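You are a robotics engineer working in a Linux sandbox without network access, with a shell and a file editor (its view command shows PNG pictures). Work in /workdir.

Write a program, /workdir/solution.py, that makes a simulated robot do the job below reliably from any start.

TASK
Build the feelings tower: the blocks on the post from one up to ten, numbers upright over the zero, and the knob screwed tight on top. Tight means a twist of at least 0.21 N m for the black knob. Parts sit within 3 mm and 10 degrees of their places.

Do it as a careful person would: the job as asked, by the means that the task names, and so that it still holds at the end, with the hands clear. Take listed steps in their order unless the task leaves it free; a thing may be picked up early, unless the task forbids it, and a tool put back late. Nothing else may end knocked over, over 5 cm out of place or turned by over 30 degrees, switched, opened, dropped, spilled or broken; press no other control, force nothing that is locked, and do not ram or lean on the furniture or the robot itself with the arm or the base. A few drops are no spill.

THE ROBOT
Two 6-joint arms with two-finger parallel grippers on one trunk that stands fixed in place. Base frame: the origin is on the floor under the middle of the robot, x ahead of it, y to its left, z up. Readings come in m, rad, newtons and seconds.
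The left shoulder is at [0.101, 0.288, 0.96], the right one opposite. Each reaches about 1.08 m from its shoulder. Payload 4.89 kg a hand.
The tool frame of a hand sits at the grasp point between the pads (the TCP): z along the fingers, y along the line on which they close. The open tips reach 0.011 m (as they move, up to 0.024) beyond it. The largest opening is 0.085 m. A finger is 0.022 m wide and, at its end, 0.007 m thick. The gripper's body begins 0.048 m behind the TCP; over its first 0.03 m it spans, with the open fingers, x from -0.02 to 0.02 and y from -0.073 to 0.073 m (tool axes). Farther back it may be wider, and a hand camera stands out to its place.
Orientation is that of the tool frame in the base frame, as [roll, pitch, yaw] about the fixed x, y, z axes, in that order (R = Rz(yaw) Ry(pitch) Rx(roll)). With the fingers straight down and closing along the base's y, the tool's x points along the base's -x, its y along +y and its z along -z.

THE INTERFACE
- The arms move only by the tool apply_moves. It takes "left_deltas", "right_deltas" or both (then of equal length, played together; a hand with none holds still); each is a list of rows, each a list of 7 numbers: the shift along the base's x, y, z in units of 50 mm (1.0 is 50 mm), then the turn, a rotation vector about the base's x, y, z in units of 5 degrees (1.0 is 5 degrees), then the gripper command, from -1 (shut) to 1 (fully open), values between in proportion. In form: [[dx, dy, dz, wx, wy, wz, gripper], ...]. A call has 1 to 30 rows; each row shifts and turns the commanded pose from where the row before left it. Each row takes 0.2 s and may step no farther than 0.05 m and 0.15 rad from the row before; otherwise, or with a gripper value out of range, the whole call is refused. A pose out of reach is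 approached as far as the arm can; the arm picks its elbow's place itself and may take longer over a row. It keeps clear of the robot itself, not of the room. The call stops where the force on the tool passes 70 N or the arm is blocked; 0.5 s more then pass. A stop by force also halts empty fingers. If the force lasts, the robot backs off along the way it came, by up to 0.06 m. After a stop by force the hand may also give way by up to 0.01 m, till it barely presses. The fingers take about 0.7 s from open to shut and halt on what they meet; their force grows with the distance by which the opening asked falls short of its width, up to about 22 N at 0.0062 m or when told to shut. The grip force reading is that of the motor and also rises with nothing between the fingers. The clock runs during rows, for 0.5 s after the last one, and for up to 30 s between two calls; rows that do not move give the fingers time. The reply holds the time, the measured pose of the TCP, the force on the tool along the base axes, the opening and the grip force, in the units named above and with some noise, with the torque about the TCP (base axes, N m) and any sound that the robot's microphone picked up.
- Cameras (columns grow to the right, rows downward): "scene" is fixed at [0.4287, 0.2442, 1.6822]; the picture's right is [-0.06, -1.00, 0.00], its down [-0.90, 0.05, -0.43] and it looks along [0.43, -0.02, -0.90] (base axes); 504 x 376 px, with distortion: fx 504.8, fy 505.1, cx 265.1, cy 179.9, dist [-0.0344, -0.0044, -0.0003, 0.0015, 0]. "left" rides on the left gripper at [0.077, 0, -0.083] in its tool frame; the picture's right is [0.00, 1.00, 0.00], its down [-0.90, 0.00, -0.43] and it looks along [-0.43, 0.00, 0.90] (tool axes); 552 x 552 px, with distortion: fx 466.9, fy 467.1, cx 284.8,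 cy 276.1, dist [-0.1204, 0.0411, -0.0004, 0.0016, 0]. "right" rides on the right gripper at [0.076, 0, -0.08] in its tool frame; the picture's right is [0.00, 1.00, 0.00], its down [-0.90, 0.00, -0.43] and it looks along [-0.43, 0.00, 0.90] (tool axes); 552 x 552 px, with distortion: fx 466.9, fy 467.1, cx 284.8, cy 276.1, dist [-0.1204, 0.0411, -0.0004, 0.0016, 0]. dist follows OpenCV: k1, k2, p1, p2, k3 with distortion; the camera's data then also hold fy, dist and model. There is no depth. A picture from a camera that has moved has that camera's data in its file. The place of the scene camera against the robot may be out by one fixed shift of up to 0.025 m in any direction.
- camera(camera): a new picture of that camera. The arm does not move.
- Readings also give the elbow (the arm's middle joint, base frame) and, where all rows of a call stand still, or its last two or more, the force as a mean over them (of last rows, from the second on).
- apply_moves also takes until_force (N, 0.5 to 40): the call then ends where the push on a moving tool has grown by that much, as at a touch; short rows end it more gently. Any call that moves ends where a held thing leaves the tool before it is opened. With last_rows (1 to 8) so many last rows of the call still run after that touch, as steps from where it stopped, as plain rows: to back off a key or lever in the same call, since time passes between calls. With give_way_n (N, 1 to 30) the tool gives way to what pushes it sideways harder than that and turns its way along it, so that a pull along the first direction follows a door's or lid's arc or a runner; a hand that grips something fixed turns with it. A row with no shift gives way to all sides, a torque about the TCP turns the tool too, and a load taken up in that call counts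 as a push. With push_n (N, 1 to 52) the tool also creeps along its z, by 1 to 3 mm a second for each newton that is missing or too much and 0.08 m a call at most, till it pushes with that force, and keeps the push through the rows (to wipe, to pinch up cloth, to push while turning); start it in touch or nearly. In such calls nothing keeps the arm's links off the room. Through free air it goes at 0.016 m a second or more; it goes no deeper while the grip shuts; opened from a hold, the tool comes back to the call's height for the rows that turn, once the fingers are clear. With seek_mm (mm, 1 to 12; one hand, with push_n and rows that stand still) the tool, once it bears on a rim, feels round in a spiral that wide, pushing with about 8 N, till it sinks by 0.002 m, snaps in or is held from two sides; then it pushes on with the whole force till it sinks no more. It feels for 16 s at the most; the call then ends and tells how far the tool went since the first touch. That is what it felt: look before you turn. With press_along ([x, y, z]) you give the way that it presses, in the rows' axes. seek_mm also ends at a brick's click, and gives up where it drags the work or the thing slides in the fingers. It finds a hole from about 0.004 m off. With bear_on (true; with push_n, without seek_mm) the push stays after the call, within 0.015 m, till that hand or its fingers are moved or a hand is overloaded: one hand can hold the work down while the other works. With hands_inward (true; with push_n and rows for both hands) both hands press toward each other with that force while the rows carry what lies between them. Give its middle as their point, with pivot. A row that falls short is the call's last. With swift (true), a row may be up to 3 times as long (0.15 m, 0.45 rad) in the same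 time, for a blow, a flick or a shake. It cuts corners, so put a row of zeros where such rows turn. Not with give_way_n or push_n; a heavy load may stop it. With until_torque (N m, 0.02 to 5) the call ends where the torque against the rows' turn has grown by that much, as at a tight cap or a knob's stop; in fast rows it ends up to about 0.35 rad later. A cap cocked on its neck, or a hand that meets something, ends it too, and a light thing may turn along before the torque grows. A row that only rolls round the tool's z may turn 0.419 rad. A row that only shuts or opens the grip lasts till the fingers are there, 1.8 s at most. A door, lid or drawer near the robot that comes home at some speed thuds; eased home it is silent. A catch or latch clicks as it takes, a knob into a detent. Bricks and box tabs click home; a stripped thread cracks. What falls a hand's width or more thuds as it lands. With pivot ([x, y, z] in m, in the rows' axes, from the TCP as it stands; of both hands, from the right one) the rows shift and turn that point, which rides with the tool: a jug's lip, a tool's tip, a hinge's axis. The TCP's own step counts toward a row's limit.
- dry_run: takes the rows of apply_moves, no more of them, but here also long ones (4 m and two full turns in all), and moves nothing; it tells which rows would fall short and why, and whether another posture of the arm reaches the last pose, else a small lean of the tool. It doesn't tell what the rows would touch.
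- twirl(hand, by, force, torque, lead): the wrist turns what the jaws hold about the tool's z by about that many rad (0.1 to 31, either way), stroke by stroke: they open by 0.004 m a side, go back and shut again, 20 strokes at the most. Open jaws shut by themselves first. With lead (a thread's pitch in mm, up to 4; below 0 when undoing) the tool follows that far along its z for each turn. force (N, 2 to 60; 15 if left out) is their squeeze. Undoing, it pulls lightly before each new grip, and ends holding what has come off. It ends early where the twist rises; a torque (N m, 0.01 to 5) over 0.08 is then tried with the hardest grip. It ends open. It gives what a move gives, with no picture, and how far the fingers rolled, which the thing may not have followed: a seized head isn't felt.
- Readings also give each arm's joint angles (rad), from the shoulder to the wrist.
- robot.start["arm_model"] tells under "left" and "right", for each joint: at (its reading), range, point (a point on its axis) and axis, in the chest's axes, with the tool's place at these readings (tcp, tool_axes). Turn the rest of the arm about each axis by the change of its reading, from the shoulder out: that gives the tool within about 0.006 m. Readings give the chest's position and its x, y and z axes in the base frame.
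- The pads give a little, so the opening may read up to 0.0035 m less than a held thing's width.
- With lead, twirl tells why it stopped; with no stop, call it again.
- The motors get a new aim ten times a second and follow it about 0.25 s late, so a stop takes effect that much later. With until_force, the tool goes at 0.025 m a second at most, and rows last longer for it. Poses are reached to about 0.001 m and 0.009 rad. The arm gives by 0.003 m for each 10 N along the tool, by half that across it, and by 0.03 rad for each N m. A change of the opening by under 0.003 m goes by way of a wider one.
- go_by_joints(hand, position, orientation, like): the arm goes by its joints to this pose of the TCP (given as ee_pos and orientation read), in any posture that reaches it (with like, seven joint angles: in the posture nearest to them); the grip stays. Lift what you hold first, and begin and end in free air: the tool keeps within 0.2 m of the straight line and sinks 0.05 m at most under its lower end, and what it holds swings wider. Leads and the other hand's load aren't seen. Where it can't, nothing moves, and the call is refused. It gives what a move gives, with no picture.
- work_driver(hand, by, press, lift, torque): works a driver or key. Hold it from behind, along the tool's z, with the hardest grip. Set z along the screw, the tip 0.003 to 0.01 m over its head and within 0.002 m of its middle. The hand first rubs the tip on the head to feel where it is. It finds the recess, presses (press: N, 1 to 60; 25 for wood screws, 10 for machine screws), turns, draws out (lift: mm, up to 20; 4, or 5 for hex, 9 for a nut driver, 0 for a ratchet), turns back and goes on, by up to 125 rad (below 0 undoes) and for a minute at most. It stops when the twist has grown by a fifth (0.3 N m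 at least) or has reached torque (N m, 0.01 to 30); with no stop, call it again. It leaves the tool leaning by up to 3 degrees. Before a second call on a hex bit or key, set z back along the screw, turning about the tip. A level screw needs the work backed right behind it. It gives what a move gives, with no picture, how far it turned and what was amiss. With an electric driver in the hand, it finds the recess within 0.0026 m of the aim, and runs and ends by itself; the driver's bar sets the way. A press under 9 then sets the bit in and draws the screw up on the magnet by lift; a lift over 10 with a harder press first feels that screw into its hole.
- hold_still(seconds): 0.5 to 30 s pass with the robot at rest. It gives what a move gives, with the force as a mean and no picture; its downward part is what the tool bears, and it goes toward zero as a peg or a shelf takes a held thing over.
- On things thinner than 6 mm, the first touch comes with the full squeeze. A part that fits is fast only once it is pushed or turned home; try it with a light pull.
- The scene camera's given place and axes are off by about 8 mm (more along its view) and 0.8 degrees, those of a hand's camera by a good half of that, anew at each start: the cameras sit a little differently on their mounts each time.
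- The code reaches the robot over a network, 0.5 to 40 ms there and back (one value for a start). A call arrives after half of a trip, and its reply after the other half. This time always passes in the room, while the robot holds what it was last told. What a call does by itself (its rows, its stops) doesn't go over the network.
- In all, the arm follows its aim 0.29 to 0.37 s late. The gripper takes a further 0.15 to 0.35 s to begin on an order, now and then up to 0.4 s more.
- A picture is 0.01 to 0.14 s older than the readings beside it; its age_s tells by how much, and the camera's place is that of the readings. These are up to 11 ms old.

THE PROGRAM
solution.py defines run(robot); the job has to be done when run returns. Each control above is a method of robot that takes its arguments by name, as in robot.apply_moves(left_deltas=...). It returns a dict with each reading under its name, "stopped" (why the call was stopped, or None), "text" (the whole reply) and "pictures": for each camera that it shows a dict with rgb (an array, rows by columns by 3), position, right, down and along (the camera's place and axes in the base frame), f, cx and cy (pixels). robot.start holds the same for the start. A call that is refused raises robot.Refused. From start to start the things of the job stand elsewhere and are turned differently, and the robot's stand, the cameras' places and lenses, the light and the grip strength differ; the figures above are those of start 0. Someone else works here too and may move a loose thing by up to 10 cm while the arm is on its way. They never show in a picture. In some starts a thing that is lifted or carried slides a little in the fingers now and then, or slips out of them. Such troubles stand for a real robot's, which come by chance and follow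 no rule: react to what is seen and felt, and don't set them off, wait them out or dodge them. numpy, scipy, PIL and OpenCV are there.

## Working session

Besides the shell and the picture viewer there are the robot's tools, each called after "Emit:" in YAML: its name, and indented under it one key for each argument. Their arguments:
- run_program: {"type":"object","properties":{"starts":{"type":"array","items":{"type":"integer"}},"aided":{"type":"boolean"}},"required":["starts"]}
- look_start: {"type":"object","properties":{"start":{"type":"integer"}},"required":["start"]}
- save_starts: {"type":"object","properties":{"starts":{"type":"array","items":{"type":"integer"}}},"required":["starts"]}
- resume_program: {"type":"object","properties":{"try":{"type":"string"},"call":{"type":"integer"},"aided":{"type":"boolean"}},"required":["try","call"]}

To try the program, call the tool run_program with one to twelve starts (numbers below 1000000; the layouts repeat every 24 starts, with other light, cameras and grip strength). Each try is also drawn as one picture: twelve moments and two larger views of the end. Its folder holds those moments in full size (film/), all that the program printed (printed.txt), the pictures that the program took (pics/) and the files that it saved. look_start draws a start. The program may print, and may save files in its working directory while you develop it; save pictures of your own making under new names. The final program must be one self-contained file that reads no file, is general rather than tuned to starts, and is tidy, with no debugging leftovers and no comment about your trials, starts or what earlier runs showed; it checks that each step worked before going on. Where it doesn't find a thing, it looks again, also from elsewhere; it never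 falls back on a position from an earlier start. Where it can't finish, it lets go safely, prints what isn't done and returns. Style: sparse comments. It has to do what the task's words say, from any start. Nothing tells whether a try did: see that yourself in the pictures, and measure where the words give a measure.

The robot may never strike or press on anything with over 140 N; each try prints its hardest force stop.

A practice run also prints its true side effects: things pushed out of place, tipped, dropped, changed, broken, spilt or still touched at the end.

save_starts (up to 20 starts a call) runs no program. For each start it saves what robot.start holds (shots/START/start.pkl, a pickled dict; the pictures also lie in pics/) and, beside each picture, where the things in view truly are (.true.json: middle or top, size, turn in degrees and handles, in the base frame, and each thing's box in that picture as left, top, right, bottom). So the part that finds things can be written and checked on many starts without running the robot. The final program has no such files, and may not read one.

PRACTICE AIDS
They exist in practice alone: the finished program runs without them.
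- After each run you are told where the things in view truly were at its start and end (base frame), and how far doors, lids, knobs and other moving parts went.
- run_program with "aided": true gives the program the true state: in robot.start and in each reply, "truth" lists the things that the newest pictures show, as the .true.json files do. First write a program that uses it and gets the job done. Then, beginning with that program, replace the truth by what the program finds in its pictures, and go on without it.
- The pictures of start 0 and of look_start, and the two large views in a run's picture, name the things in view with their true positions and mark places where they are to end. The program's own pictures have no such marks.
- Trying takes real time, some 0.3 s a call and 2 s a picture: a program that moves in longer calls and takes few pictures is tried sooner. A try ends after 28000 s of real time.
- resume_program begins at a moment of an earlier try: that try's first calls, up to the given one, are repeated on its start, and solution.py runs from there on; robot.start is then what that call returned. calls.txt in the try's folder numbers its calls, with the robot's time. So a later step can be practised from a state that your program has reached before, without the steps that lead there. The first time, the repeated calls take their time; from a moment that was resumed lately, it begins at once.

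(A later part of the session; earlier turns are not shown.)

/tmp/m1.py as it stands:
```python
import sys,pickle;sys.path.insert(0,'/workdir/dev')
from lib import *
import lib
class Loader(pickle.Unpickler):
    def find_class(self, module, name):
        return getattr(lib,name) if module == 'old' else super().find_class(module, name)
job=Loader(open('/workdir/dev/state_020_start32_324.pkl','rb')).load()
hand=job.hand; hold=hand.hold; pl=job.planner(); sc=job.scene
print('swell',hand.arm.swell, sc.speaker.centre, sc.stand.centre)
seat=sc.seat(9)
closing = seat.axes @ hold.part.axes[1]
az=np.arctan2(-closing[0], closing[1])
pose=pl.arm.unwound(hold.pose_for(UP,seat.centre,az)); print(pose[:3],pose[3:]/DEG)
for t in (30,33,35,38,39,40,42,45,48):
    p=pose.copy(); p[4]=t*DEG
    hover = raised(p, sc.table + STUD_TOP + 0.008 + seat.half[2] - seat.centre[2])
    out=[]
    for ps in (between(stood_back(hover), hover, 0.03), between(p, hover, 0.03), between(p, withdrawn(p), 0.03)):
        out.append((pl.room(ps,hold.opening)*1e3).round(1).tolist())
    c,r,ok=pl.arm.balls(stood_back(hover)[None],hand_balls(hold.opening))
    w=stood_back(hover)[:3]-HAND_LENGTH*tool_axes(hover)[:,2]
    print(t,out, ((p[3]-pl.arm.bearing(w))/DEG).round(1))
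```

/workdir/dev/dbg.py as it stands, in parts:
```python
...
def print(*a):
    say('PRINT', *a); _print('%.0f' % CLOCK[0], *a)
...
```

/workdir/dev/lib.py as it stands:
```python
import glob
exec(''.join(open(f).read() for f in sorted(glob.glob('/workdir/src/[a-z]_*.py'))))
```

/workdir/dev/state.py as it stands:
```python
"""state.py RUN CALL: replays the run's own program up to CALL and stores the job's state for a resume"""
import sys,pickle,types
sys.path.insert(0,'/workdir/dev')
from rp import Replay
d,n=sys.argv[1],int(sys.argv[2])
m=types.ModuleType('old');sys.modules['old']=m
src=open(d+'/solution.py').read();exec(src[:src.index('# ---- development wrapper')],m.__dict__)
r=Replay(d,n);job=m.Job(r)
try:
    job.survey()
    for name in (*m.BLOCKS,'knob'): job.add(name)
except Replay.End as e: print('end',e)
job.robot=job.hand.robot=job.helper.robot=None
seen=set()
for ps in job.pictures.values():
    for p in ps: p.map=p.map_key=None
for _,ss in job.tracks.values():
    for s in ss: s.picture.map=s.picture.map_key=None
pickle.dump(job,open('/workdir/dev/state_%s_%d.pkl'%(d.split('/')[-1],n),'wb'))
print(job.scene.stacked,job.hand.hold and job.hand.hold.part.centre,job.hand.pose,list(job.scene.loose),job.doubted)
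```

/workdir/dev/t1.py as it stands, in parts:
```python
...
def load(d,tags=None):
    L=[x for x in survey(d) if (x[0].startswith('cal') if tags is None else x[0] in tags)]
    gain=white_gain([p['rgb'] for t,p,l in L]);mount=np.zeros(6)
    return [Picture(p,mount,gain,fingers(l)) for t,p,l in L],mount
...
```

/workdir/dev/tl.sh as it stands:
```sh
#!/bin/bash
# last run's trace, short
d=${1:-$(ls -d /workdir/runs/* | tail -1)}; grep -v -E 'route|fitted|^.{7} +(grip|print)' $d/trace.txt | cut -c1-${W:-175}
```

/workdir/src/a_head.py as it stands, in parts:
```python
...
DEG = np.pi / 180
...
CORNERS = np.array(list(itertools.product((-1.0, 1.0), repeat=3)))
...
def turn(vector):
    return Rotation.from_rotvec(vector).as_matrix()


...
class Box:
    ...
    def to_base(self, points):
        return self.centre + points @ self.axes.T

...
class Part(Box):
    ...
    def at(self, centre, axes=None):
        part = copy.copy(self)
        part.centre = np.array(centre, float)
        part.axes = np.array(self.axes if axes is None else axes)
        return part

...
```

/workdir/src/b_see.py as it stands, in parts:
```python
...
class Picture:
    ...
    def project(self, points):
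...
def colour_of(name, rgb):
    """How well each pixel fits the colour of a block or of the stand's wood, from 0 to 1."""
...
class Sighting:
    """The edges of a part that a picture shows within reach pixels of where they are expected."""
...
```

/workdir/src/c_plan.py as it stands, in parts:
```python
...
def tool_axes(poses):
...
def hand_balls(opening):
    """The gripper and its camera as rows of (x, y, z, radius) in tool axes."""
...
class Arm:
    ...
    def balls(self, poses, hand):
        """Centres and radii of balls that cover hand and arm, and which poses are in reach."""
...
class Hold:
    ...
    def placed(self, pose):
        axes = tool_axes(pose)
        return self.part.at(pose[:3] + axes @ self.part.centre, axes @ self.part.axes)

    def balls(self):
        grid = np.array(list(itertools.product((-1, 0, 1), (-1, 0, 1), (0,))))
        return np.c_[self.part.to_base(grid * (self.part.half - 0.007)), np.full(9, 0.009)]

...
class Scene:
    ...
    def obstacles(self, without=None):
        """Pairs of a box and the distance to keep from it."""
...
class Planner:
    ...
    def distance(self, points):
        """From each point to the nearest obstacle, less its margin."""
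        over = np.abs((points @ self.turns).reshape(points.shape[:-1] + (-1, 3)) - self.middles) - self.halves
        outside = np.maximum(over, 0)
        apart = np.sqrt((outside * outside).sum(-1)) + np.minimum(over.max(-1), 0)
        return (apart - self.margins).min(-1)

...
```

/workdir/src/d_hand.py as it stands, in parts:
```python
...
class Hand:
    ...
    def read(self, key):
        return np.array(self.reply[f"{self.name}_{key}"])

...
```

```bash
cd /workdir && sed -n 1,250p src/b_see.py
```

```text
# ---------------------------------------------------------------- seeing

class Picture:
    """A white-balanced picture; mount is the shared correction of its camera's place."""

    def __init__(self, data, mount, gain, blockers=()):
        self.raw = data["rgb"]
        self.mount = mount
        self.blockers = list(blockers)
        self.given_eye = np.array(data["position"], float)
        self.given_axes = Rotation.from_matrix(
            np.array([data["right"], data["down"], data["along"]], float).T).as_matrix()
        self.focal = np.array([data["f"], data.get("fy", data["f"])])
        self.middle = np.array([data["cx"], data["cy"]])
        self.dist = np.array(data.get("dist", np.zeros(5)), float)
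        self.balance(gain)

    def balance(self, gain):
        self.rgb = (self.raw * gain).astype(np.float32)
        self.map_key = self.map = None

    @property
    def eye(self):
        return self.given_eye + self.given_axes @ self.mount[:3]

    @property
    def axes(self):
        return self.given_axes @ turn(self.mount[3:])

    def project(self, points):
        local = (points - self.eye) @ self.axes
        depth = np.maximum(local[..., 2], 1e-4)
        x, y = local[..., 0] / depth, local[..., 1] / depth
        k1, k2, p1, p2, k3 = self.dist
        r = x * x + y * y
        bounded = np.minimum(r, 1.2)
        scale = 1 + bounded * (k1 + bounded * (k2 + bounded * k3))
        bent = np.stack([x * scale + 2 * p1 * x * y + p2 * (r + 2 * x * x),
                         y * scale + 2 * p2 * x * y + p1 * (r + 2 * y * y)], -1)
        return np.where(r[..., None] < 4, bent * self.focal + self.middle, -1e3)

    def shows(self, points, others=(), border=5):
        pixels = self.project(points)
        shown = ((pixels > border) & (pixels < np.array(self.raw.shape[1::-1]) - 1 - border)).all(-1)
        for box in [*self.blockers, *others]:
            shown[shown] = ~box.hides(self.eye, points[shown])
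        return shown

    def sample(self, pixels):
        pixels = pixels.astype(np.float32)
        return cv2.remap(self.rgb, pixels[..., 0], pixels[..., 1], cv2.INTER_LINEAR,
                         borderMode=cv2.BORDER_REPLICATE)

    def table_map(self, height):
        """The picture laid onto the level plane at that height, and where it is valid."""
        if self.map_key != (height, *self.mount):
            points = map_point(np.moveaxis(np.indices(MAP_SHAPE), 0, -1), height)
            valid = self.shows(points[::4, ::4].copy()).astype(np.uint8)
            valid = cv2.erode(valid, np.ones((2, 2), np.uint8)).repeat(4, 0).repeat(4, 1)
            self.map_key, self.map = (height, *self.mount), (self.sample(self.project(points)), valid > 0)
        return self.map


MAP_ORIGIN, MAP_CELL, MAP_SHAPE = np.array([0.52, -0.26]), 0.0015, (440, 760)


def map_point(cells, height):
    flat = MAP_ORIGIN + np.asarray(cells) * MAP_CELL
    return np.concatenate([flat, np.full(flat.shape[:-1] + (1,), height)], -1)


def map_cell(points, eye, height):
    """Where points seen from eye fall on the map at that height."""
    reach = (height - eye[2]) / np.minimum(points[..., 2:] - eye[2], -1e-3)
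    return (eye[:2] + (points[..., :2] - eye[:2]) * reach - MAP_ORIGIN) / MAP_CELL


def white_gain(images):
    """Channel gains that make the table grey and of a set brightness."""
    pixels = np.concatenate([image[:image.shape[0] * 3 // 5:3, ::3].reshape(-1, 3) for image in images])
    logs = np.log(pixels[(pixels.min(1) > 25) & (pixels.max(1) < 240)].astype(float))
    cast = logs - logs.mean(1, keepdims=True)
    middle = np.median(cast, 0)
    for spread in (0.15, 0.08):
        near = np.abs(cast - middle).max(1) < spread
        middle = np.median(cast[near], 0)
    return 100 / np.exp(middle + np.median(logs[near].mean(1)))


def ramp(value, low, high):
    return np.clip((value - low) / (high - low), 0, 1)


def colour_of(name, rgb):
    """How well each pixel fits the colour of a block or of the stand's wood, from 0 to 1."""
    hsv = cv2.cvtColor(rgb.reshape(1, -1, 3), cv2.COLOR_RGB2HSV).reshape(rgb.shape)
    hue, saturation, value = np.moveaxis(hsv, -1, 0)
    if name == "stand":
        wanted, span = 31, 13
        strong = ramp(saturation, 0.14, 0.3) * (1 - ramp(saturation, 0.6, 0.72))
    else:
        wanted, span = BLOCK_HUES[name - 1], BLOCK_HUE_SPANS[name - 1]
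        least = 0.53 if name in (6, 7) else 0.36 if name in (5, 8, 9) else 0.25
        strong = ramp(saturation, least - 0.07, least + 0.07)
    off = np.abs((hue - wanted + 180) % 360 - 180)
    return strong * (1 - ramp(off, 0.8 * span, 1.3 * span)) * ramp(saturation * value, 3, 8)


def greyness(rgb):
    """How free of colour each pixel is, from 0 to 1."""
    return 1 - ramp(np.ptp(rgb, axis=-1) / (4 + 0.2 * rgb.max(-1)), 0.8, 1.2)


def outline(part, picture, spacing):
    """Points on the part's silhouette (in its own axes) and the outward normals in the picture."""
    bevel = BEVELS.get(part.name, BEVELS["block"])
    core = part.shape * (1 - bevel / part.half)
    local = (part.to_base(core) - picture.eye) @ picture.axes
    if local[:, 2].min() < 0.02:
        return np.zeros((0, 3)), np.zeros((0, 2))
    flat = (local[:, :2] / local[:, 2:] * picture.focal).astype(np.float32)
    ring = cv2.convexHull(flat, returnPoints=False)[:, 0]
    eye = (picture.eye - part.centre) @ part.axes
    points, alongs = [np.zeros((0, 3))], [np.zeros((0, 3))]
    for a, b in zip(ring, np.roll(ring, -1)):
        edge, ray = core[b] - core[a], (core[a] + core[b]) / 2 - eye
        out = np.cross(edge, ray)
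        out /= np.linalg.norm(out)
        cut = 0.0
        if part.name != "knob":
            # A face that shows only as a sliver blurs into the edge behind it.
            facing = (np.abs(edge) < 1e-9) & (eye * np.sign(core[a]) > part.half - bevel)
            shown = np.abs(2 * part.half * out)[(np.abs(edge) < 1e-9) & ~facing].sum()
            if shown * picture.focal[0] / np.linalg.norm(ray) < 4.5:
                continue
            cut = (0.005 if part.name == "stand" else 0.0015) / np.linalg.norm(edge)
        count = int(np.clip(np.linalg.norm(flat[b] - flat[a]) * (1 - 2 * cut) / spacing + 0.7, 0, 40))
        shares = cut + (1 - 2 * cut) * (np.arange(count) + 0.5) / max(count, 1)
        points.append(core[a] + shares[:, None] * edge + bevel * out)
        alongs.append(np.tile(edge * 0.01, (count, 1)))
    points, along = np.concatenate(points), np.concatenate(alongs)
    along = picture.project(part.to_base(points + along)) - picture.project(part.to_base(points))
    along /= np.linalg.norm(along, axis=1, keepdims=True) + 1e-12
    return points, along[:, ::-1] * [1, -1]


class Sighting:
    """The edges of a part that a picture shows within reach pixels of where they are expected."""

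    def __init__(self, part, picture, reach, others=()):
        self.picture = picture
        points, normals = outline(part, picture, 3.0)
        shown = picture.shows(part.to_base(points), [box for box in others if box is not part])
        self.in_view = shown.mean() if len(points) >= 12 else 0.0
        self.expected = int(shown.sum())
        self.points, self.normals = points[shown], normals[shown]
        self.pixels = picture.project(part.to_base(self.points))
        self.contrast = np.zeros(0)
        if self.expected:
            self._measure(part, reach)

    def _measure(self, part, reach):
        steps = np.arange(-reach - 4, reach + 4.1, 0.5)
        line = self.pixels[:, None] + steps[:, None] * self.normals[:, None]
        side = self.normals[:, None, ::-1] * [1, -1]
        rgb = sum(self.picture.sample(line + k * side) for k in (-1, 0, 1)) / 3
        knob = part.name == "knob"
        signal = -np.log(rgb.mean(-1) + 4) if knob else colour_of(part.name, rgb)
        drop = ndimage.correlate1d(signal, np.r_[np.ones(5), 0, -np.ones(5)] / 5, axis=1)[:, 8:-8]
        liked = np.minimum(drop, 0.9) + 0.05 * drop - 0.15 * np.abs(steps[8:-8]) / reach
        best = liked.argmax(1)
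        rows = np.arange(len(best))
        contrast = drop[rows, best]
        window = rgb[rows[:, None], best[:, None] + np.arange(2, 15)]
        if not knob:
            window = window - 0.7 * window.mean(-1, keepdims=True)
        inner, outer = window[:, :3].mean(1, keepdims=True), window[:, -3:].mean(1, keepdims=True)
        share = ((window - outer) * (inner - outer)).sum(-1) / (((inner - outer) ** 2).sum(-1) + 1e-6)
        shift = 0.5 * (share[:, 2:-2].sum(1) - 4.5)
        good = (np.abs(shift) < 2) & ((contrast > 0.12) & (greyness(inner[:, 0]) > 0.5) if knob else contrast > 0.4)
        self.pixels = (self.pixels + (steps[8 + best] + shift)[:, None] * self.normals)[good]
        self.points, self.normals, self.contrast = self.points[good], self.normals[good], contrast[good]

    def misses(self, part):
        return ((self.picture.project(part.to_base(self.points)) - self.pixels) * self.normals).sum(1)

    def tolerance(self, part):
        return 1.0 + 0.0004 * self.picture.focal[0] / np.linalg.norm(part.centre - self.picture.eye)

    def hits(self, part):
        return int((np.abs(self.misses(part)) < self.tolerance(part)).sum())

    def equations(self, part, softness):
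        """Weighted misses and their slopes for a shift and turn of the part and of the camera."""
        picture, points = self.picture, part.to_base(self.points)
        here = picture.project(points)
        slope = np.stack([((picture.project(points + 1e-5 * axis) - here) * self.normals).sum(1) / 1e-5
                          for axis in np.eye(3)], 1)
        misses = ((here - self.pixels) * self.normals).sum(1)
        weight = (1 + (misses / softness) ** 2) ** -0.5 * min(1.0, (40 / max(len(points), 1)) ** 0.5)
        own = np.hstack([slope, np.cross(points - part.centre, slope)])
        camera = -np.hstack([slope @ picture.axes, np.cross(points - picture.eye, slope) @ picture.axes])
        return weight * misses, weight[:, None] * own, weight[:, None] * camera


ON_TABLE = np.eye(6)[:, [0, 1, 5]]
FREE = np.eye(6)


def nudge(part, step):
    part.centre = part.centre + step[:3]
    part.axes = turn(step[3:]) @ part.axes


def fit(part, pictures, freedom=ON_TABLE, reaches=(8, 4, 2), others=()):
    """Moves the part onto its edges; gives the share of the expected edge points that fit."""
    damping = freedom.T @ np.diag([1e4] * 3 + [20.0] * 3) @ freedom
    for reach in reaches:
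        sightings = [Sighting(part, picture, reach, others) for picture in pictures]
        sightings = [s for s in sightings if s.in_view > 0.2]
        if sum(len(s.points) for s in sightings) < 10:
            return 0.0, sightings
        for softness in (reach / 2, reach / 4, 0.6):
            misses, slopes, _ = map(np.concatenate, zip(*[s.equations(part, softness) for s in sightings]))
            slopes = slopes @ freedom
            nudge(part, freedom @ np.linalg.solve(slopes.T @ slopes + damping, -slopes.T @ misses))
    return sum(s.hits(part) for s in sightings) / sum(s.expected for s in sightings), sightings


def calibrate(mount, table, tracks):
    """Adjusts a camera's mount, the table's height and the parts to all (part, sightings)."""
    size = 7 + 3 * len(tracks)
    prior = np.array([1e4] * 3 + [2e3] * 3 + [1e3] + [1e2, 1e2, 1.0] * len(tracks))
    for softness in (8, 4, 2, 1, 0.6, 0.6):
        normal, pull = np.diag(prior), np.zeros(size)
        pull[:6] = -prior[:6] * mount
        for i, (part, sightings) in enumerate(tracks):
            index = np.r_[:7, 7 + 3 * i:10 + 3 * i]
            for sighting in sightings:
                misses, own, camera = sighting.equations(part, softness)
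                slopes = np.hstack([camera, own[:, [2, 0, 1, 5]]])
                normal[np.ix_(index, index)] += slopes.T @ slopes
                pull[index] -= slopes.T @ misses
        step = np.linalg.solve(normal, pull)
        mount += step[:6]
        table += step[6]
        for i, (part, _) in enumerate(tracks):
            nudge(part, ON_TABLE @ step[7 + 3 * i:10 + 3 * i] + step[6] * FREE[2])
```

```bash
cd /workdir && cat > /tmp/m2.py <<'E'
exec(open('/tmp/m1.py').read().split("print('swell'")[0])
pic=job.latest
im=pic.raw[...,::-1].copy()
S=3
big=cv2.resize(im,None,fx=S,fy=S,interpolation=cv2.INTER_CUBIC)
part=hold.placed(hand.pose)
def draw(part,col):
    uv=pic.project(part.to_base(part.shape))
    if isinstance(uv,tuple): uv=uv[0]
    for i in range(8):
        for j in range(i):
            if (CORNERS[i]!=CORNERS[j]).sum()==1: cv2.line(big,tuple(((uv[i]+.5)*S-.5).round().astype(int)),tuple(((uv[j]+.5)*S-.5).round().astype(int)),col,1,cv2.LINE_AA)
draw(part,(0,255,0))
cv2.imwrite('/tmp/o.png',big[300:1500,300:1400])
E
python /tmp/m2.py
```

```text
(no output)
```

View /tmp/o.png

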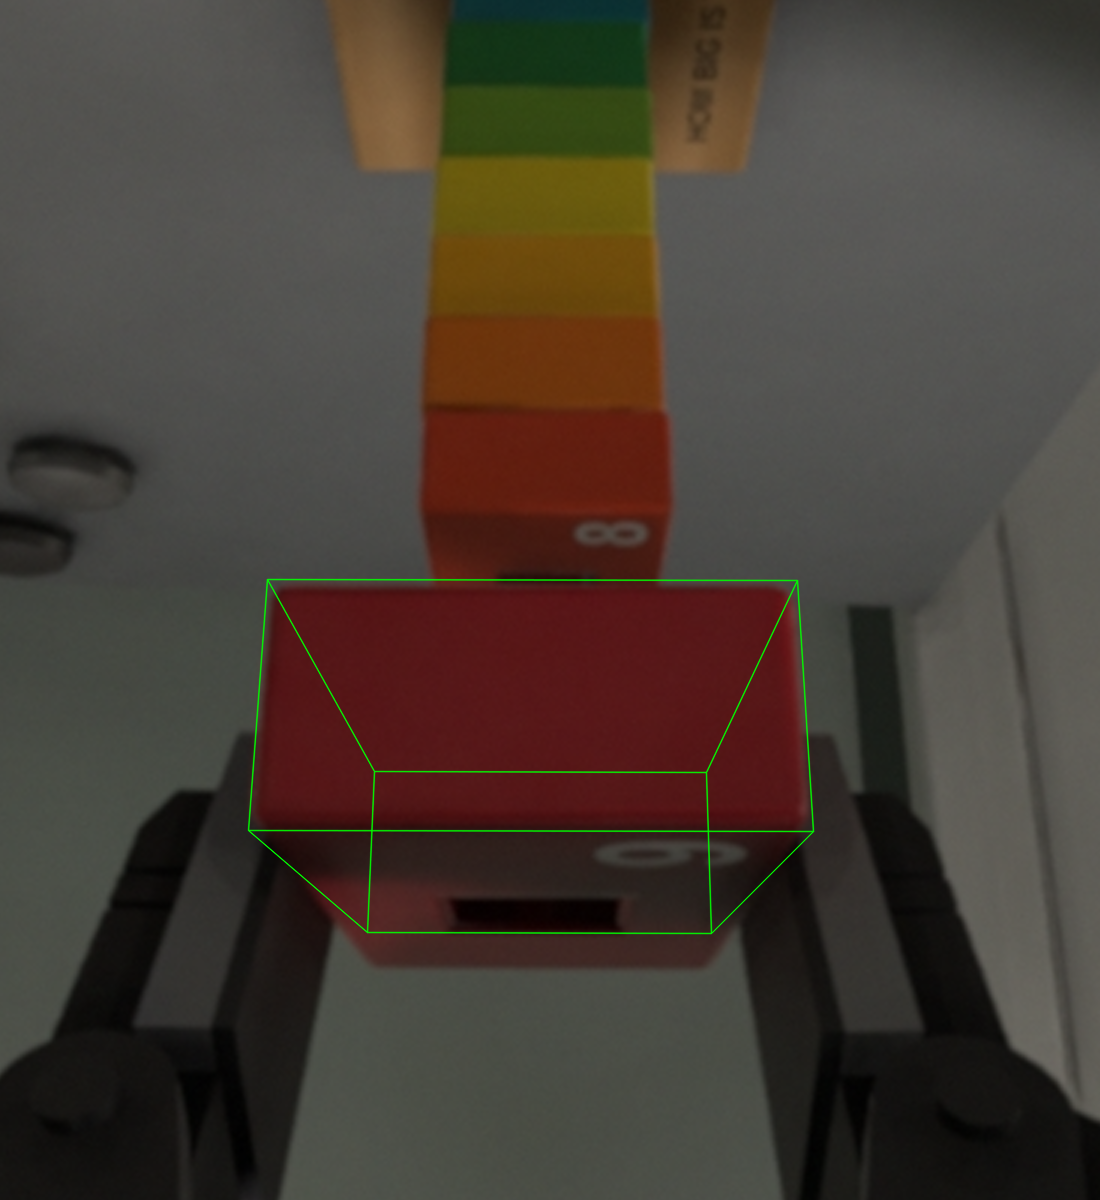

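```bash
cd /workdir && cat >> /tmp/m2.py <<'E'
from rp import log_of,files_of,data_of
col=colour_of(9,pic.rgb)
hsv=cv2.cvtColor(pic.rgb,cv2.COLOR_RGB2HSV)
print(job.gain)
for y in range(370,430,3): print(y,[ (hsv[y,x].round(2).tolist(),round(float(col[y,x]),2)) for x in (240,280,320)])
pic.blockers=[]
part2=part.at(part.centre-0.0015*tool_axes(hand.pose)[:,2],turn(-4*DEG*tool_axes(hand.pose)[:,1]*-1)@part.axes)
big=cv2.resize((col*255).astype(np.uint8),None,fx=S,fy=S,interpolation=cv2.INTER_CUBIC); big=cv2.cvtColor(big,cv2.COLOR_GRAY2BGR)
draw(part,(0,255,0))
s=Sighting(part,pic,14)
for p in s.pixels: cv2.circle(big,tuple(((p+.5)*S-.5).round().astype(int)),2,(0,0,255),-1)
cv2.imwrite('/tmp/o.png',big[800:1400,450:1250])
E
python /tmp/m2.py
```

```text
[1.15422997 1.16378335 1.19855067]
370 [([359.4100036621094, 0.75, 88.87999725341797], 1.0), ([358.4100036621094, 0.7599999904632568, 92.33999633789062], 1.0), ([357.5400085449219, 0.7799999713897705, 94.6500015258789], 1.0)]
373 [([358.2099914550781, 0.7699999809265137, 75.0199966430664], 1.0), ([359.3800048828125, 0.7400000095367432, 77.33000183105469], 1.0), ([356.989990234375, 0.7300000190734863, 83.0999984741211], 1.0)]
376 [([5.949999809265137, 0.5899999737739563, 49.630001068115234], 0.0), ([0.9300000071525574, 0.5600000023841858, 54.25], 1.0), ([2.809999942779541, 0.5899999737739563, 58.869998931884766], 0.51)]
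379 [([7.909999847412109, 0.38999998569488525, 50.790000915527344], 0.0), ([7.0, 0.4000000059604645, 54.25], 0.0), ([11.59000015258789, 0.3100000023841858, 57.709999084472656], 0.0)]
382 [([4.420000076293945, 0.3499999940395355, 51.939998626708984], 0.02), ([7.300000190734863, 0.3799999952316284, 54.25], 0.0), ([10.90999984741211, 0.10000000149011612, 79.63999938964844], 0.0)]
385 [([8.220000267028809, 0.3499999940395355, 51.939998626708984], 0.0), ([11.3100004196167, 0.3700000047683716, 53.09000015258789], 0.0), ([27.290000915527344, 0.17000000178813934, 56.560001373291016], 0.0)]
388 [([11.3100004196167, 0.3700000047683716, 53.09000015258789], 0.0), ([12.729999542236328, 0.33000001311302185, 51.939998626708984], 0.0), ([34.22999954223633, 0.1599999964237213, 60.02000045776367], 0.0)]
391 [([6.25, 0.3700000047683716, 61.16999816894531], 0.0), ([14.609999656677246, 0.28999999165534973, 50.790000915527344], 0.0), ([17.40999984741211, 0.27000001072883606, 47.31999969482422], 0.0)]
394 [([2.200000047683716, 0.46000000834465027, 71.55999755859375], 0.69), ([12.729999542236328, 0.33000001311302185, 51.939998626708984], 0.0), ([19.18000030517578, 0.25, 46.16999816894531], 0.0)]
397 [([1.4900000095367432, 0.5, 86.56999969482422], 0.89), ([13.180000305175781, 0.2800000011920929, 56.560001373291016], 0.0), ([21.110000610351562, 0.20999999344348907, 47.31999969482422], 0.0)]
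400 [([1.3700000047683716, 0.5099999904632568, 90.02999877929688], 0.92), ([8.630000114440918, 0.6700000166893005, 21.93000030517578], 0.0), ([21.0, 0.20999999344348907, 48.47999954223633], 0.0)]
403 [([2.869999885559082, 0.5199999809265137, 90.02999877929688], 0.5), ([4.909999847412109, 0.9200000166893005, 15.0], 0.0), ([15.539999961853027, 0.25999999046325684, 53.09000015258789], 0.0)]
406 [([3.140000104904175, 0.5099999904632568, 85.41000366210938], 0.42), ([359.7200012207031, 0.8700000047683716, 17.309999465942383], 1.0), ([11.680000305175781, 0.3199999928474426, 56.560001373291016], 0.0)]
409 [([3.319999933242798, 0.5199999809265137, 81.94999694824219], 0.37), ([2.5199999809265137, 0.8799999952316284, 28.860000610351562], 0.6), ([9.579999923706055, 0.3400000035762787, 63.47999954223633], 0.0)]
412 [([5.059999942779541, 0.4699999988079071, 84.26000213623047], 0.0), ([4.610000133514404, 0.4099999964237213, 71.55999755859375], 0.0), ([10.229999542236328, 0.4099999964237213, 66.94999694824219], 0.0)]
415 [([5.829999923706055, 0.46000000834465027, 77.33000183105469], 0.0), ([8.350000381469727, 0.4399999976158142, 75.0199966430664], 0.0), ([4.860000133514404, 0.3799999952316284, 71.55999755859375], 0.0)]
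418 [([8.600000381469727, 0.41999998688697815, 75.0199966430664], 0.0), ([6.460000038146973, 0.4300000071525574, 73.87000274658203], 0.0), ([4.539999961853027, 0.4099999964237213, 72.72000122070312], 0.01)]
421 [([10.720000267028809, 0.3400000035762787, 72.72000122070312], 0.0), ([7.980000019073486, 0.3499999940395355, 71.55999755859375], 0.0), ([10.369999885559082, 0.36000001430511475, 71.55999755859375], 0.0)]
424 [([67.7300033569336, 0.05999999865889549, 89.61000061035156], 0.0), ([55.84000015258789, 0.07000000029802322, 88.87999725341797], 0.0), ([47.04999923706055, 0.07999999821186066, 88.87999725341797], 0.0)]
427 [([106.79000091552734, 0.07999999821186066, 90.77999877929688], 0.0), ([91.97000122070312, 0.05999999865889549, 89.61000061035156], 0.0), ([96.70999908447266, 0.07999999821186066, 90.77999877929688], 0.0)]
```

View /tmp/o.png

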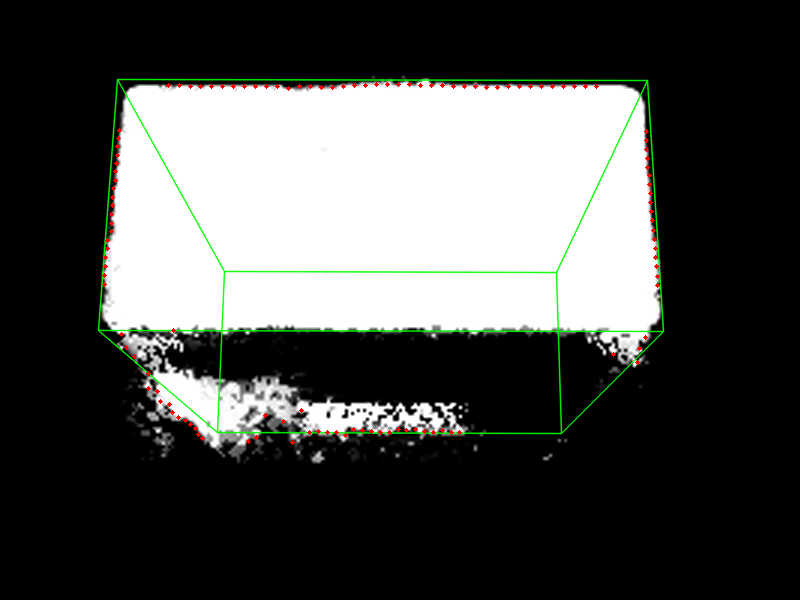

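```bash
cd /workdir && W=230 dev/tl.sh runs/020_start34 | grep -n -B9 -A6 -E '!!|PRINT Try' | cut -d- -f2- | head -90
```

```text
  75.8  confirm stand pic46 -> True stand[789.3, 165.1, 746.9] yaw -94 up 1.00 share 1.00 
  77.6  inspect -> True hold[-3.6, -0.0, 25.1] 1[789.0, 164.9, 965.1] yaw -94 up 1.00 share 0.80 
  79.2  feel (768.5 166.8 944.5|-4.4 46.8 0.0) 7 -> True (768.1 166.1 972.4|-4.4 47.7 -0.1) F [0.2, -0.7, 0.3] 
  80.2  > lay_down
  88.3   feel (903.5 129.3 751.9|-71.6 46.8 0.0) 4 -> True (904.8 128.6 754.9|-72.0 47.3 -0.3) F [-0.1, -0.6, 0.0] 
  90.9 print stand[789.3, 165.1, 746.9] yaw -94 up 1.00 lead 1.78
  90.9 > pick 1[911.4, 108.7, 738.4] yaw -162 up 1.00
  90.9  best_grasp 1[911.4, 108.7, 738.4] yaw -162 up 1.00 -> [(907.0 121.8 756.1|-71.8 38.0 -0.0) hold[0.0, -0.0, 22.4]]  
  95.1  confirm 1 pic56 -> True 1[913.3, 102.6, 738.4] yaw -163 up 1.00 share 1.00 
33:  95.1 PRINT Trying again: block 1 lies otherwise than thought
  95.1 print stand[789.3, 165.1, 746.9] yaw -94 up 1.00 lead 1.78
  95.1 print 1[913.3, 102.6, 738.4] yaw -163 up 1.00 lead 1.05
  95.1 > pick 1[913.3, 102.6, 738.4] yaw -163 up 1.00
  95.1  best_grasp 1[913.3, 102.6, 738.4] yaw -163 up 1.00 -> [(909.2 115.7 756.1|-72.5 38.0 -0.0) hold[0.0, -0.0, 22.4]]  
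  96.4  confirm 1 pic58 -> True 1[913.3, 102.5, 738.4] yaw -162 up 1.00 share 1.00 
  99.6  feel (909.2 115.7 756.1|-72.5 38.0 -0.0) 6 -> False (907.8 115.7 756.4|-72.4 38.0 0.1) F [0.8, -0.1, -0.5] 
-
 236.8  inspect -> True hold[1.0, -0.3, 22.7] 5[789.5, 163.3, 962.3] yaw -95 up 1.00 share 0.91 
 242.5  feel (774.8 166.6 946.7|-4.4 43.0 0.0) 7 -> False (774.4 166.4 947.0|-4.1 43.2 0.1) F [-0.7, 1.4, -0.3] 
 243.8  force -> [0.15, 0.09, -0.29]  
 248.3  feel (774.5 166.4 854.9|-4.4 43.0 0.0) 8 -> False (774.0 166.2 856.0|-4.5 43.0 -0.3) F [-0.1, 1.2, 2.1] 
 250.9  seated 5 -> True 5[789.4, 165.2, 838.1] yaw -94 up 1.00 share 0.90 
 250.9 print 6[850.6, 39.0, 738.6] yaw 35 up 1.00 lead 1.05
 250.9 > pick 6[850.6, 39.0, 738.6] yaw 35 up 1.00
 250.9  best_grasp 6[850.6, 39.0, 738.6] yaw 35 up 1.00 -> [(841.5 32.7 756.9|34.6 31.0 0.0) hold[-0.0, -0.0, 21.4]]  
 254.8  confirm 6 pic156 -> True 6[850.5, 39.2, 738.6] yaw 35 up 1.00 share 1.00 
109: 256.3 !! call 157 stopped in row 2 (left hand): the force on the tool passed its limit at 70 N (the readings are from after the stop); the commanded pose is now the measured one
 257.9  feel (841.5 32.9 757.0|34.7 31.0 -0.0) 6 -> True (842.1 34.1 783.6|34.5 30.7 -0.2) F [0.3, 1.6, -1.8] 
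 259.0  detect 6 [pic160] -> True 6[850.2, 39.2, 738.6] yaw 35 up 1.00 
 259.0  detect 7 [pic160] -> False 7[668.7, 278.3, 738.6] yaw 111 up 1.00 
 259.0  detect 8 [pic160] -> False 8[740.0, -22.6, 738.6] yaw 167 up 1.00 
 259.0  detect 9 [pic160] -> False 9[791.5, 334.6, 738.6] yaw 135 up 1.00 
 259.0  detect 10 [pic160] -> False 10[674.6, 78.8, 738.6] yaw 9 up 1.00 
116: 259.0 PRINT Trying again: the hand met something on its way down to block 6
 259.0 print 6[850.2, 39.2, 738.6] yaw 35 up 1.00 lead 1.05
 259.0 > pick 6[850.2, 39.2, 738.6] yaw 35 up 1.00
 259.0  best_grasp 6[850.2, 39.2, 738.6] yaw 35 up 1.00 -> [(847.7 42.8 753.9|124.7 -16.0 0.0) hold[0.0, 0.0, 15.9]]  
 264.9  confirm 6 pic162 -> True 6[850.3, 39.0, 738.6] yaw 35 up 1.00 share 0.79 
 268.1  feel (847.8 42.6 753.9|124.7 -16.0 -0.0) 6 -> False (848.0 42.0 754.0|124.6 -15.9 -0.0) F [1.0, 0.1, 0.6] 
 271.6  inspect -> True hold[-0.5, -0.1, 14.5] 6[847.9, 39.0, 800.3] yaw 35 up 1.00 share 0.77 
-
 521.4  > hold_stand
 529.0   feel (747.8 214.8 778.0|-6.0 50.0 0.0) 4 -> True (746.2 214.3 781.4|-6.1 50.4 -0.2) F [0.8, -0.1, 0.5] 
 532.4  feel (788.6 165.1 967.8|-9.3 0.0 0.0) 6 -> False (788.5 165.5 968.8|-9.4 -0.0 -0.3) F [-0.7, -0.1, -0.2] 
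 574.3  twirl 9.425 0.34 -> False (789.8 165.4 966.6|-9.4 -0.1 -0.6) rolled 9.425 w 0.0444 
 575.4  feel (788.6 165.1 967.8|-9.3 0.0 0.0) 6 -> False (788.7 164.4 967.5|-9.4 -0.1 -0.1) F [0.3, 0.0, -0.1] 
 617.3  twirl 9.425 0.34 -> False (789.5 165.0 967.5|-9.4 0.3 -0.4) rolled 9.425 w 0.0444 
 618.4  feel (788.6 165.1 967.8|-9.3 0.0 0.0) 6 -> False (789.0 165.0 967.9|-8.9 0.3 0.1) F [1.1, 0.1, 0.3] 
 660.6  twirl 9.425 0.34 -> False (788.8 165.7 966.2|-9.2 -0.2 0.8) rolled 9.425 w 0.0438 
 661.7  feel (788.6 165.1 967.8|-9.3 0.0 0.0) 6 -> False (788.8 164.8 967.7|-9.2 -0.0 0.0) F [0.3, -0.6, 0.3] 
224: 675.4 !! call 318 the twist at the wrist rose to the torque asked for
 675.4  twirl 9.425 0.34 -> True (788.6 165.7 967.2|-32.5 0.2 -0.3) rolled 0.14 w 0.0433 
 679.7   feel (788.6 165.1 976.1|-32.5 0.0 0.0) 3 -> True (788.1 163.6 982.9|-32.5 -0.1 0.0) F [-0.5, -0.3, 0.2] 
 680.8  knob_gap -> -0.0001773  
 689.2 PRINT The tower is built and the knob is tight.
 689.2 room 0.5695 [ 0.858 -0.09   0.792] [1.033 0.097 0.729] table 0.7298375800112225 [-1.1 -2.1 -1.1 -4.2  0.7 -5.2]
```

```bash
cd /workdir && W=230 dev/tl.sh runs/020_start41 | grep -B8 -A9 -E '!!|PRINT Try' | head -70;  W=230 dev/tl.sh runs/020_start31 | grep -E '!!|PRINT'
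```

```text
  40.5  feel (619.3 197.2 757.2|-81.1 38.0 -0.0) 6 -> False (620.3 198.9 759.4|-81.0 38.0 -0.1) F [-0.4, 1.3, -0.3] 
  45.4  inspect -> True hold[-0.1, 0.1, 22.9] 1[621.4, 183.1, 798.2] yaw 99 up 1.00 share 0.88 
  45.4 > thread 1
  51.0  inspect -> True hold[-0.6, 0.1, 23.0] 1[796.8, 113.9, 967.5] yaw -90 up 1.00 share 0.95 
  51.0  confirm stand pic23 -> True stand[795.6, 204.8, 747.9] yaw -90 up 1.00 share 0.89 
  52.8  inspect -> True hold[-0.5, 0.6, 23.0] 1[796.4, 206.9, 965.6] yaw -90 up 1.00 share 0.88 
  58.4  feel (796.3 190.4 948.2|90.0 37.7 0.0) 7 -> False (795.9 189.9 947.3|89.9 37.8 -0.0) F [1.6, 0.6, -0.9] 
  59.7  force -> [-0.05, 0.01, -0.16]  
  62.1 !! call 31 [('heard', 'thud')]
  62.1 PRINT Trying again: block 1 slipped from the fingers
  62.1 > recover 1
  64.8 print stand[795.6, 204.8, 747.9] yaw -90 up 1.00 lead 1.01
  64.8 > search 1
  64.8  detect 1 [pic34] -> False None 
  67.1   detect 1 [pic36] -> False None 
  67.1  examine 1[795.4, 204.7, 767.4] yaw 93 up 1.00 pic34 -> True 1[795.5, 204.7, 767.4] yaw 93 up 1.00 
  67.1 print 1[795.5, 204.7, 767.4] yaw -87 up 1.00 lead 0.95
  67.1 print 2[937.7, 243.4, 739.4] yaw 5 up 1.00 lead 1.00
  67.1 > pick 2[937.7, 243.4, 739.4] yaw 5 up 1.00
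--
 367.0  confirm stand pic224 -> True stand[795.6, 204.5, 747.9] yaw -90 up 1.00 share 0.98 
 368.8  inspect -> True hold[-0.6, 0.2, 16.0] 10[796.2, 203.5, 966.5] yaw -90 up 1.00 share 0.96 
 372.2  feel (785.2 204.3 942.1|0.2 38.1 0.0) 7 -> False (786.0 204.5 942.2|0.2 38.3 -0.3) F [-1.0, -0.4, -1.0] 
 374.9  seated 10 -> True 10[795.6, 204.5, 928.5] yaw -90 up 1.00 share 0.95 
 374.9 > pick knob[904.6, 354.1, 741.1] yaw 0 up 1.00
 374.9  best_grasp knob[904.6, 354.1, 741.1] yaw 0 up 1.00 -> [(904.6 354.1 759.5|4.7 0.0 0.0) hold[0.0, 0.0, 18.3]]  
 378.9  confirm knob pic233 -> True knob[904.0, 354.1, 741.1] yaw 1 up 1.00 share 0.83 
 382.1  feel (904.0 354.1 759.5|4.7 -0.0 -0.0) 6 -> False (904.8 353.6 759.4|4.7 0.4 -0.1) F [0.5, 0.2, -0.6] 
 386.7 PRINT Trying again: the fingers did not close on the knob
 386.7 > search knob
 393.2  examine knob[942.6, 269.6, 741.1] yaw -3 up 1.00 pic241 -> True knob[942.6, 269.8, 741.1] yaw -3 up 1.00 
 393.2 > pick knob[942.6, 269.8, 741.1] yaw -3 up 1.00
 393.2  best_grasp knob[942.6, 269.8, 741.1] yaw -3 up 1.00 -> [(942.6 269.8 759.5|-1.0 0.0 0.0) hold[0.0, 0.0, 18.3]]  
 398.1  confirm knob pic245 -> True knob[941.8, 270.5, 741.1] yaw 1 up 1.00 share 0.67 
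 401.2  feel (941.8 270.5 759.5|-1.0 -0.0 -0.0) 6 -> False (942.2 270.0 760.9|-1.0 0.3 0.1) F [0.5, 0.2, -0.3] 
 404.5  inspect -> True hold[-0.0, 0.2, 19.3] knob[943.0, 271.6, 799.3] yaw 1 up 1.00 share 0.79 
 404.5 > screw
 408.8  inspect -> True hold[-0.0, 0.2, 19.1] knob[764.0, 206.8, 967.9] yaw -5 up 1.00 share 0.79 
--
 472.4   feel (750.5 158.6 778.5|1.0 50.0 0.0) 4 -> True (750.7 158.1 781.7|1.1 50.0 0.1) F [1.1, 0.1, 1.1] 
 475.8  feel (795.2 204.8 968.4|-6.2 0.0 0.0) 6 -> False (794.7 204.7 969.0|-6.0 -0.0 -0.2) F [0.4, 0.4, 0.1] 
 516.6  twirl 9.425 0.34 -> False (795.4 204.9 966.7|-6.2 0.5 -0.0) rolled 9.425 w 0.0436 
 517.7  feel (795.2 204.8 968.4|-6.2 0.0 0.0) 6 -> False (795.9 205.4 967.3|-6.2 -0.2 0.1) F [0.3, 0.1, 0.5] 
 559.4  twirl 9.425 0.34 -> False (796.6 204.9 967.7|-6.3 -0.8 0.6) rolled 9.425 w 0.0442 
 560.5  feel (795.2 204.8 968.4|-6.2 0.0 0.0) 6 -> False (795.5 204.7 968.5|-6.3 -0.1 -0.1) F [0.1, 0.5, -0.2] 
 602.3  twirl 9.425 0.34 -> False (796.6 205.6 966.0|-6.1 0.1 -0.0) rolled 9.425 w 0.0442 
 603.3  feel (795.2 204.8 968.4|-6.2 0.0 0.0) 6 -> False (795.6 204.2 967.7|-6.1 0.1 -0.0) F [-1.0, -0.2, 0.2] 
 616.6 !! call 280 the twist at the wrist rose to the torque asked for
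 616.6  twirl 9.425 0.34 -> True (795.3 205.4 968.5|-25.4 -0.1 0.0) rolled 0.157 w 0.0442 
 621.9   feel (795.2 204.8 976.6|-25.4 0.0 0.0) 3 -> True (794.9 205.4 982.8|-25.3 0.0 -0.1) F [0.5, 0.5, 2.2] 
 623.0  knob_gap -> -0.0008044  
 630.4 PRINT The tower is built and the knob is tight.
 630.4 room 0.619 [ 0.856 -0.037  0.793] [1.028 0.136 0.731] table 0.7303646252669305 [-0.8 -1.   0.7  5.3  4.  -0.2]
 610.4 !! call 267 the twist at the wrist rose to the torque asked for
 625.2 PRINT The tower is built and the knob is tight.
```

```bash
cd /workdir && export OMP_NUM_THREADS=1 && python dev/state.py runs/020_start34 156 && cat > /tmp/m3.py <<'E'
import sys,pickle;sys.path.insert(0,'/workdir/dev')
from lib import *
import lib
class Loader(pickle.Unpickler):
    def find_class(self, module, name):
        return getattr(lib,name) if module == 'old' else super().find_class(module, name)
job=Loader(open('/workdir/dev/state_020_start34_156.pkl','rb')).load()
L=pickle.load(open('/workdir/runs/020_start34/log.pkl','rb'))
for i in (155,157,158):
    print(i,L[i][1] if i!=155 else ''); print(L[i][2]['text'][:900] if i>155 else L[i][2]['left_ee_pos'])
sc=job.scene; hand=job.hand
for z in (0.817,0.80,0.785,0.757):
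    pose=np.array([.8415,.0329,z,34.7*DEG,31*DEG,0])
    c,r,ok=hand.arm.balls(pose[None],hand_balls(0.054))
    res=[]
    for k,(b,m) in enumerate(sc.obstacles(6)):
        d=b.distance(c[0])-r
        res.append((round(d.min()*1e3,1),int(d.argmin()),k,b.centre.round(3).tolist(),c[0][d.argmin()].round(3).tolist()))
    print(z,len(r)); [print('   ',x) for x in sorted(res)[:3]]
E
python /tmp/m3.py; ls runs/020_start34/film
```

```text
Trying again: block 1 lies otherwise than thought
end (157, 'apply_moves')
5 None [0.8399     0.0343     0.8163     0.60759265 0.543      0.00359265] [6, 7, 8, 9, 10, 'knob'] set()
155 
[0.8399, 0.0343, 0.8163]
157 {'left_deltas': [[0.031058894185718167, -0.027115303548748554, -0.6269479790645982, 0.016261212893097975, 0.03844021598102119, -0.007776605371175445, 0.2705882352941176], [0.0, 0.0, 0.0, 0.0, 0.0, 0.0, 0.2705882352941176]]}
time_s: 256.3
left_ee_pos: [0.8412, 0.0334, 0.8005]
left_orientation: [3.14, 0.537, -2.54]
left_force: [0.2, 0.0, -0.2]
left_moment: [0.02, -0.01, 0.02]
left_grip_width: 0.0536
left_grasp_force: 0.1
left_joint angles: [0.428, 1.054, 0.0, 1.025, 2.374, 2.026, 0.962]
left_elbow: [0.3934, 0.26, 1.1693]
right_ee_pos: [0.4796, -0.3313, 1.1008]
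right_orientation: [3.14, 0.0, 3.14]
right_force: [-0.1, -0.6, 0.5]
right_moment: [-0.01, -0.03, 0.0]
right_grip_width: 0.0852
right_grasp_force: 0.0
right_joint angles: [-0.11, -0.197, 0.0, 1.855, 1.658, 1.569, -0.108]
right_elbow: [-0.0192, -0.4033, 1.3765]
left joints allow a turn about the tool's z of: [4.014, -2.094]
chest position: [-0.0001, -0.0, 0.9597]
chest axes: [[1.0, 0.0, 0.0001], [0.0, 1.0, 0.0], [-0.0001, 0.0, 1.0]]
stops so far: 1, the hardest at 70 N
stopped in row 2 (left hand): the force on the tool passed its limit at 70 N (the readi
158 {'left_deltas': [[0.0010117788371433178, -0.001823060709749691, -0.17418959581291915, 0.00267403210267144, -0.009429918780389415, 0.006079574447993289, 0.2705882352941176], [0.0010117788371433178, -0.001823060709749691, -0.17418959581291915, 0.002681820439193256, -0.009427202906830492, 0.0060770339487011904, 0.2705882352941176], [0.0010117788371455383, -0.0018230607097498297, -0.17418959581292137, 0.00268960798903873, -0.009424479598374575, 0.006074494678261947, 0.2705882352941176], [0.0010117788371433178, -0.001823060709749691, -0.17418959581291915, 0.002697394744008213, -0.009421748854195873, 0.006071956638342491, 0.2705882352941176], [0.0010117788371433178, -0.001823060709749691, -0.17418959581291915, 0.002705180695902787, -0.00941901067348492, 0.006069419830611402, 0.2705882352941176], [0.0, 0.0, 0.0, 0.0, 0.0, 0.0, 0.2705882352941176]], 'until_force': 6}
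time_s: 257.9
left_ee_pos: [0.8421, 0.0341, 0.7836]
left_orientation: [3.138, 0.536, -2.539]
left_force: [0.3, 1.6, -1.8]
left_moment: [-0.04, 0.0, -0.01]
left_grip_width: 0.0536
left_grasp_force: 0.1
left_joint angles: [0.426, 1.079, 0.0, 1.023, 2.396, 2.025, 0.96]
left_elbow: [0.3967, 0.2589, 1.1595]
right_ee_pos: [0.4798, -0.3312, 1.1008]
right_orientation: [3.14, 0.0, 3.14]
right_force: [0.0, -0.2, 0.7]
right_moment: [0.01, -0.02, -0.01]
right_grip_width: 0.0852
right_grasp_force: 0.1
right_joint angles: [-0.11, -0.197, 0.0, 1.854, 1.658, 1.569, -0.108]
right_elbow: [-0.0192, -0.4033, 1.3765]
left joints allow a turn about the tool's z of: [4.014, -2.094]
chest position: [0.0001, 0.0001, 0.9597]
chest axes: [[1.0, 0.0, -0.0001], [0.0, 1.0, -0.0001], [0.0001, 0.0001, 1.0]]
stops so far: 1, the hardest at 70 N
stopped in row 3 (left hand): the force on the tool changed by as much as wa
0.817 54
    (np.float64(17.7), 22, 15, [0.858, -0.09, 0.792], [0.846, -0.023, 0.863])
    (np.float64(33.8), 37, 5, [0.789, 0.165, 0.853], [0.716, 0.142, 0.995])
    (np.float64(51.6), 1, 11, [0.789, 0.165, 0.747], [0.826, 0.06, 0.799])
0.8 54
    (np.float64(8.9), 23, 15, [0.858, -0.09, 0.792], [0.839, -0.034, 0.867])
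    (np.float64(25.4), 37, 5, [0.789, 0.165, 0.853], [0.716, 0.142, 0.978])
    (np.float64(39.4), 0, 11, [0.789, 0.165, 0.747], [0.836, 0.067, 0.79])
0.785 54
    (np.float64(5.4), 23, 15, [0.858, -0.09, 0.792], [0.839, -0.034, 0.852])
    (np.float64(20.6), 37, 5, [0.789, 0.165, 0.853], [0.716, 0.142, 0.963])
    (np.float64(30.0), 0, 11, [0.789, 0.165, 0.747], [0.836, 0.067, 0.775])
0.757 54
    (np.float64(5.4), 23, 15, [0.858, -0.09, 0.792], [0.839, -0.034, 0.824])
    (np.float64(18.9), 37, 5, [0.789, 0.165, 0.853], [0.716, 0.142, 0.935])
    (np.float64(25.0), 2, 11, [0.789, 0.165, 0.747], [0.829, 0.064, 0.754])
00_0s.png
01_37s.png
02_61s.png
03_86s.png
04_116s.png
05_154s.png
06_207s.png
07_258s.png
08_318s.png
09_398s.png
10_521s.png
11_689s.png
```

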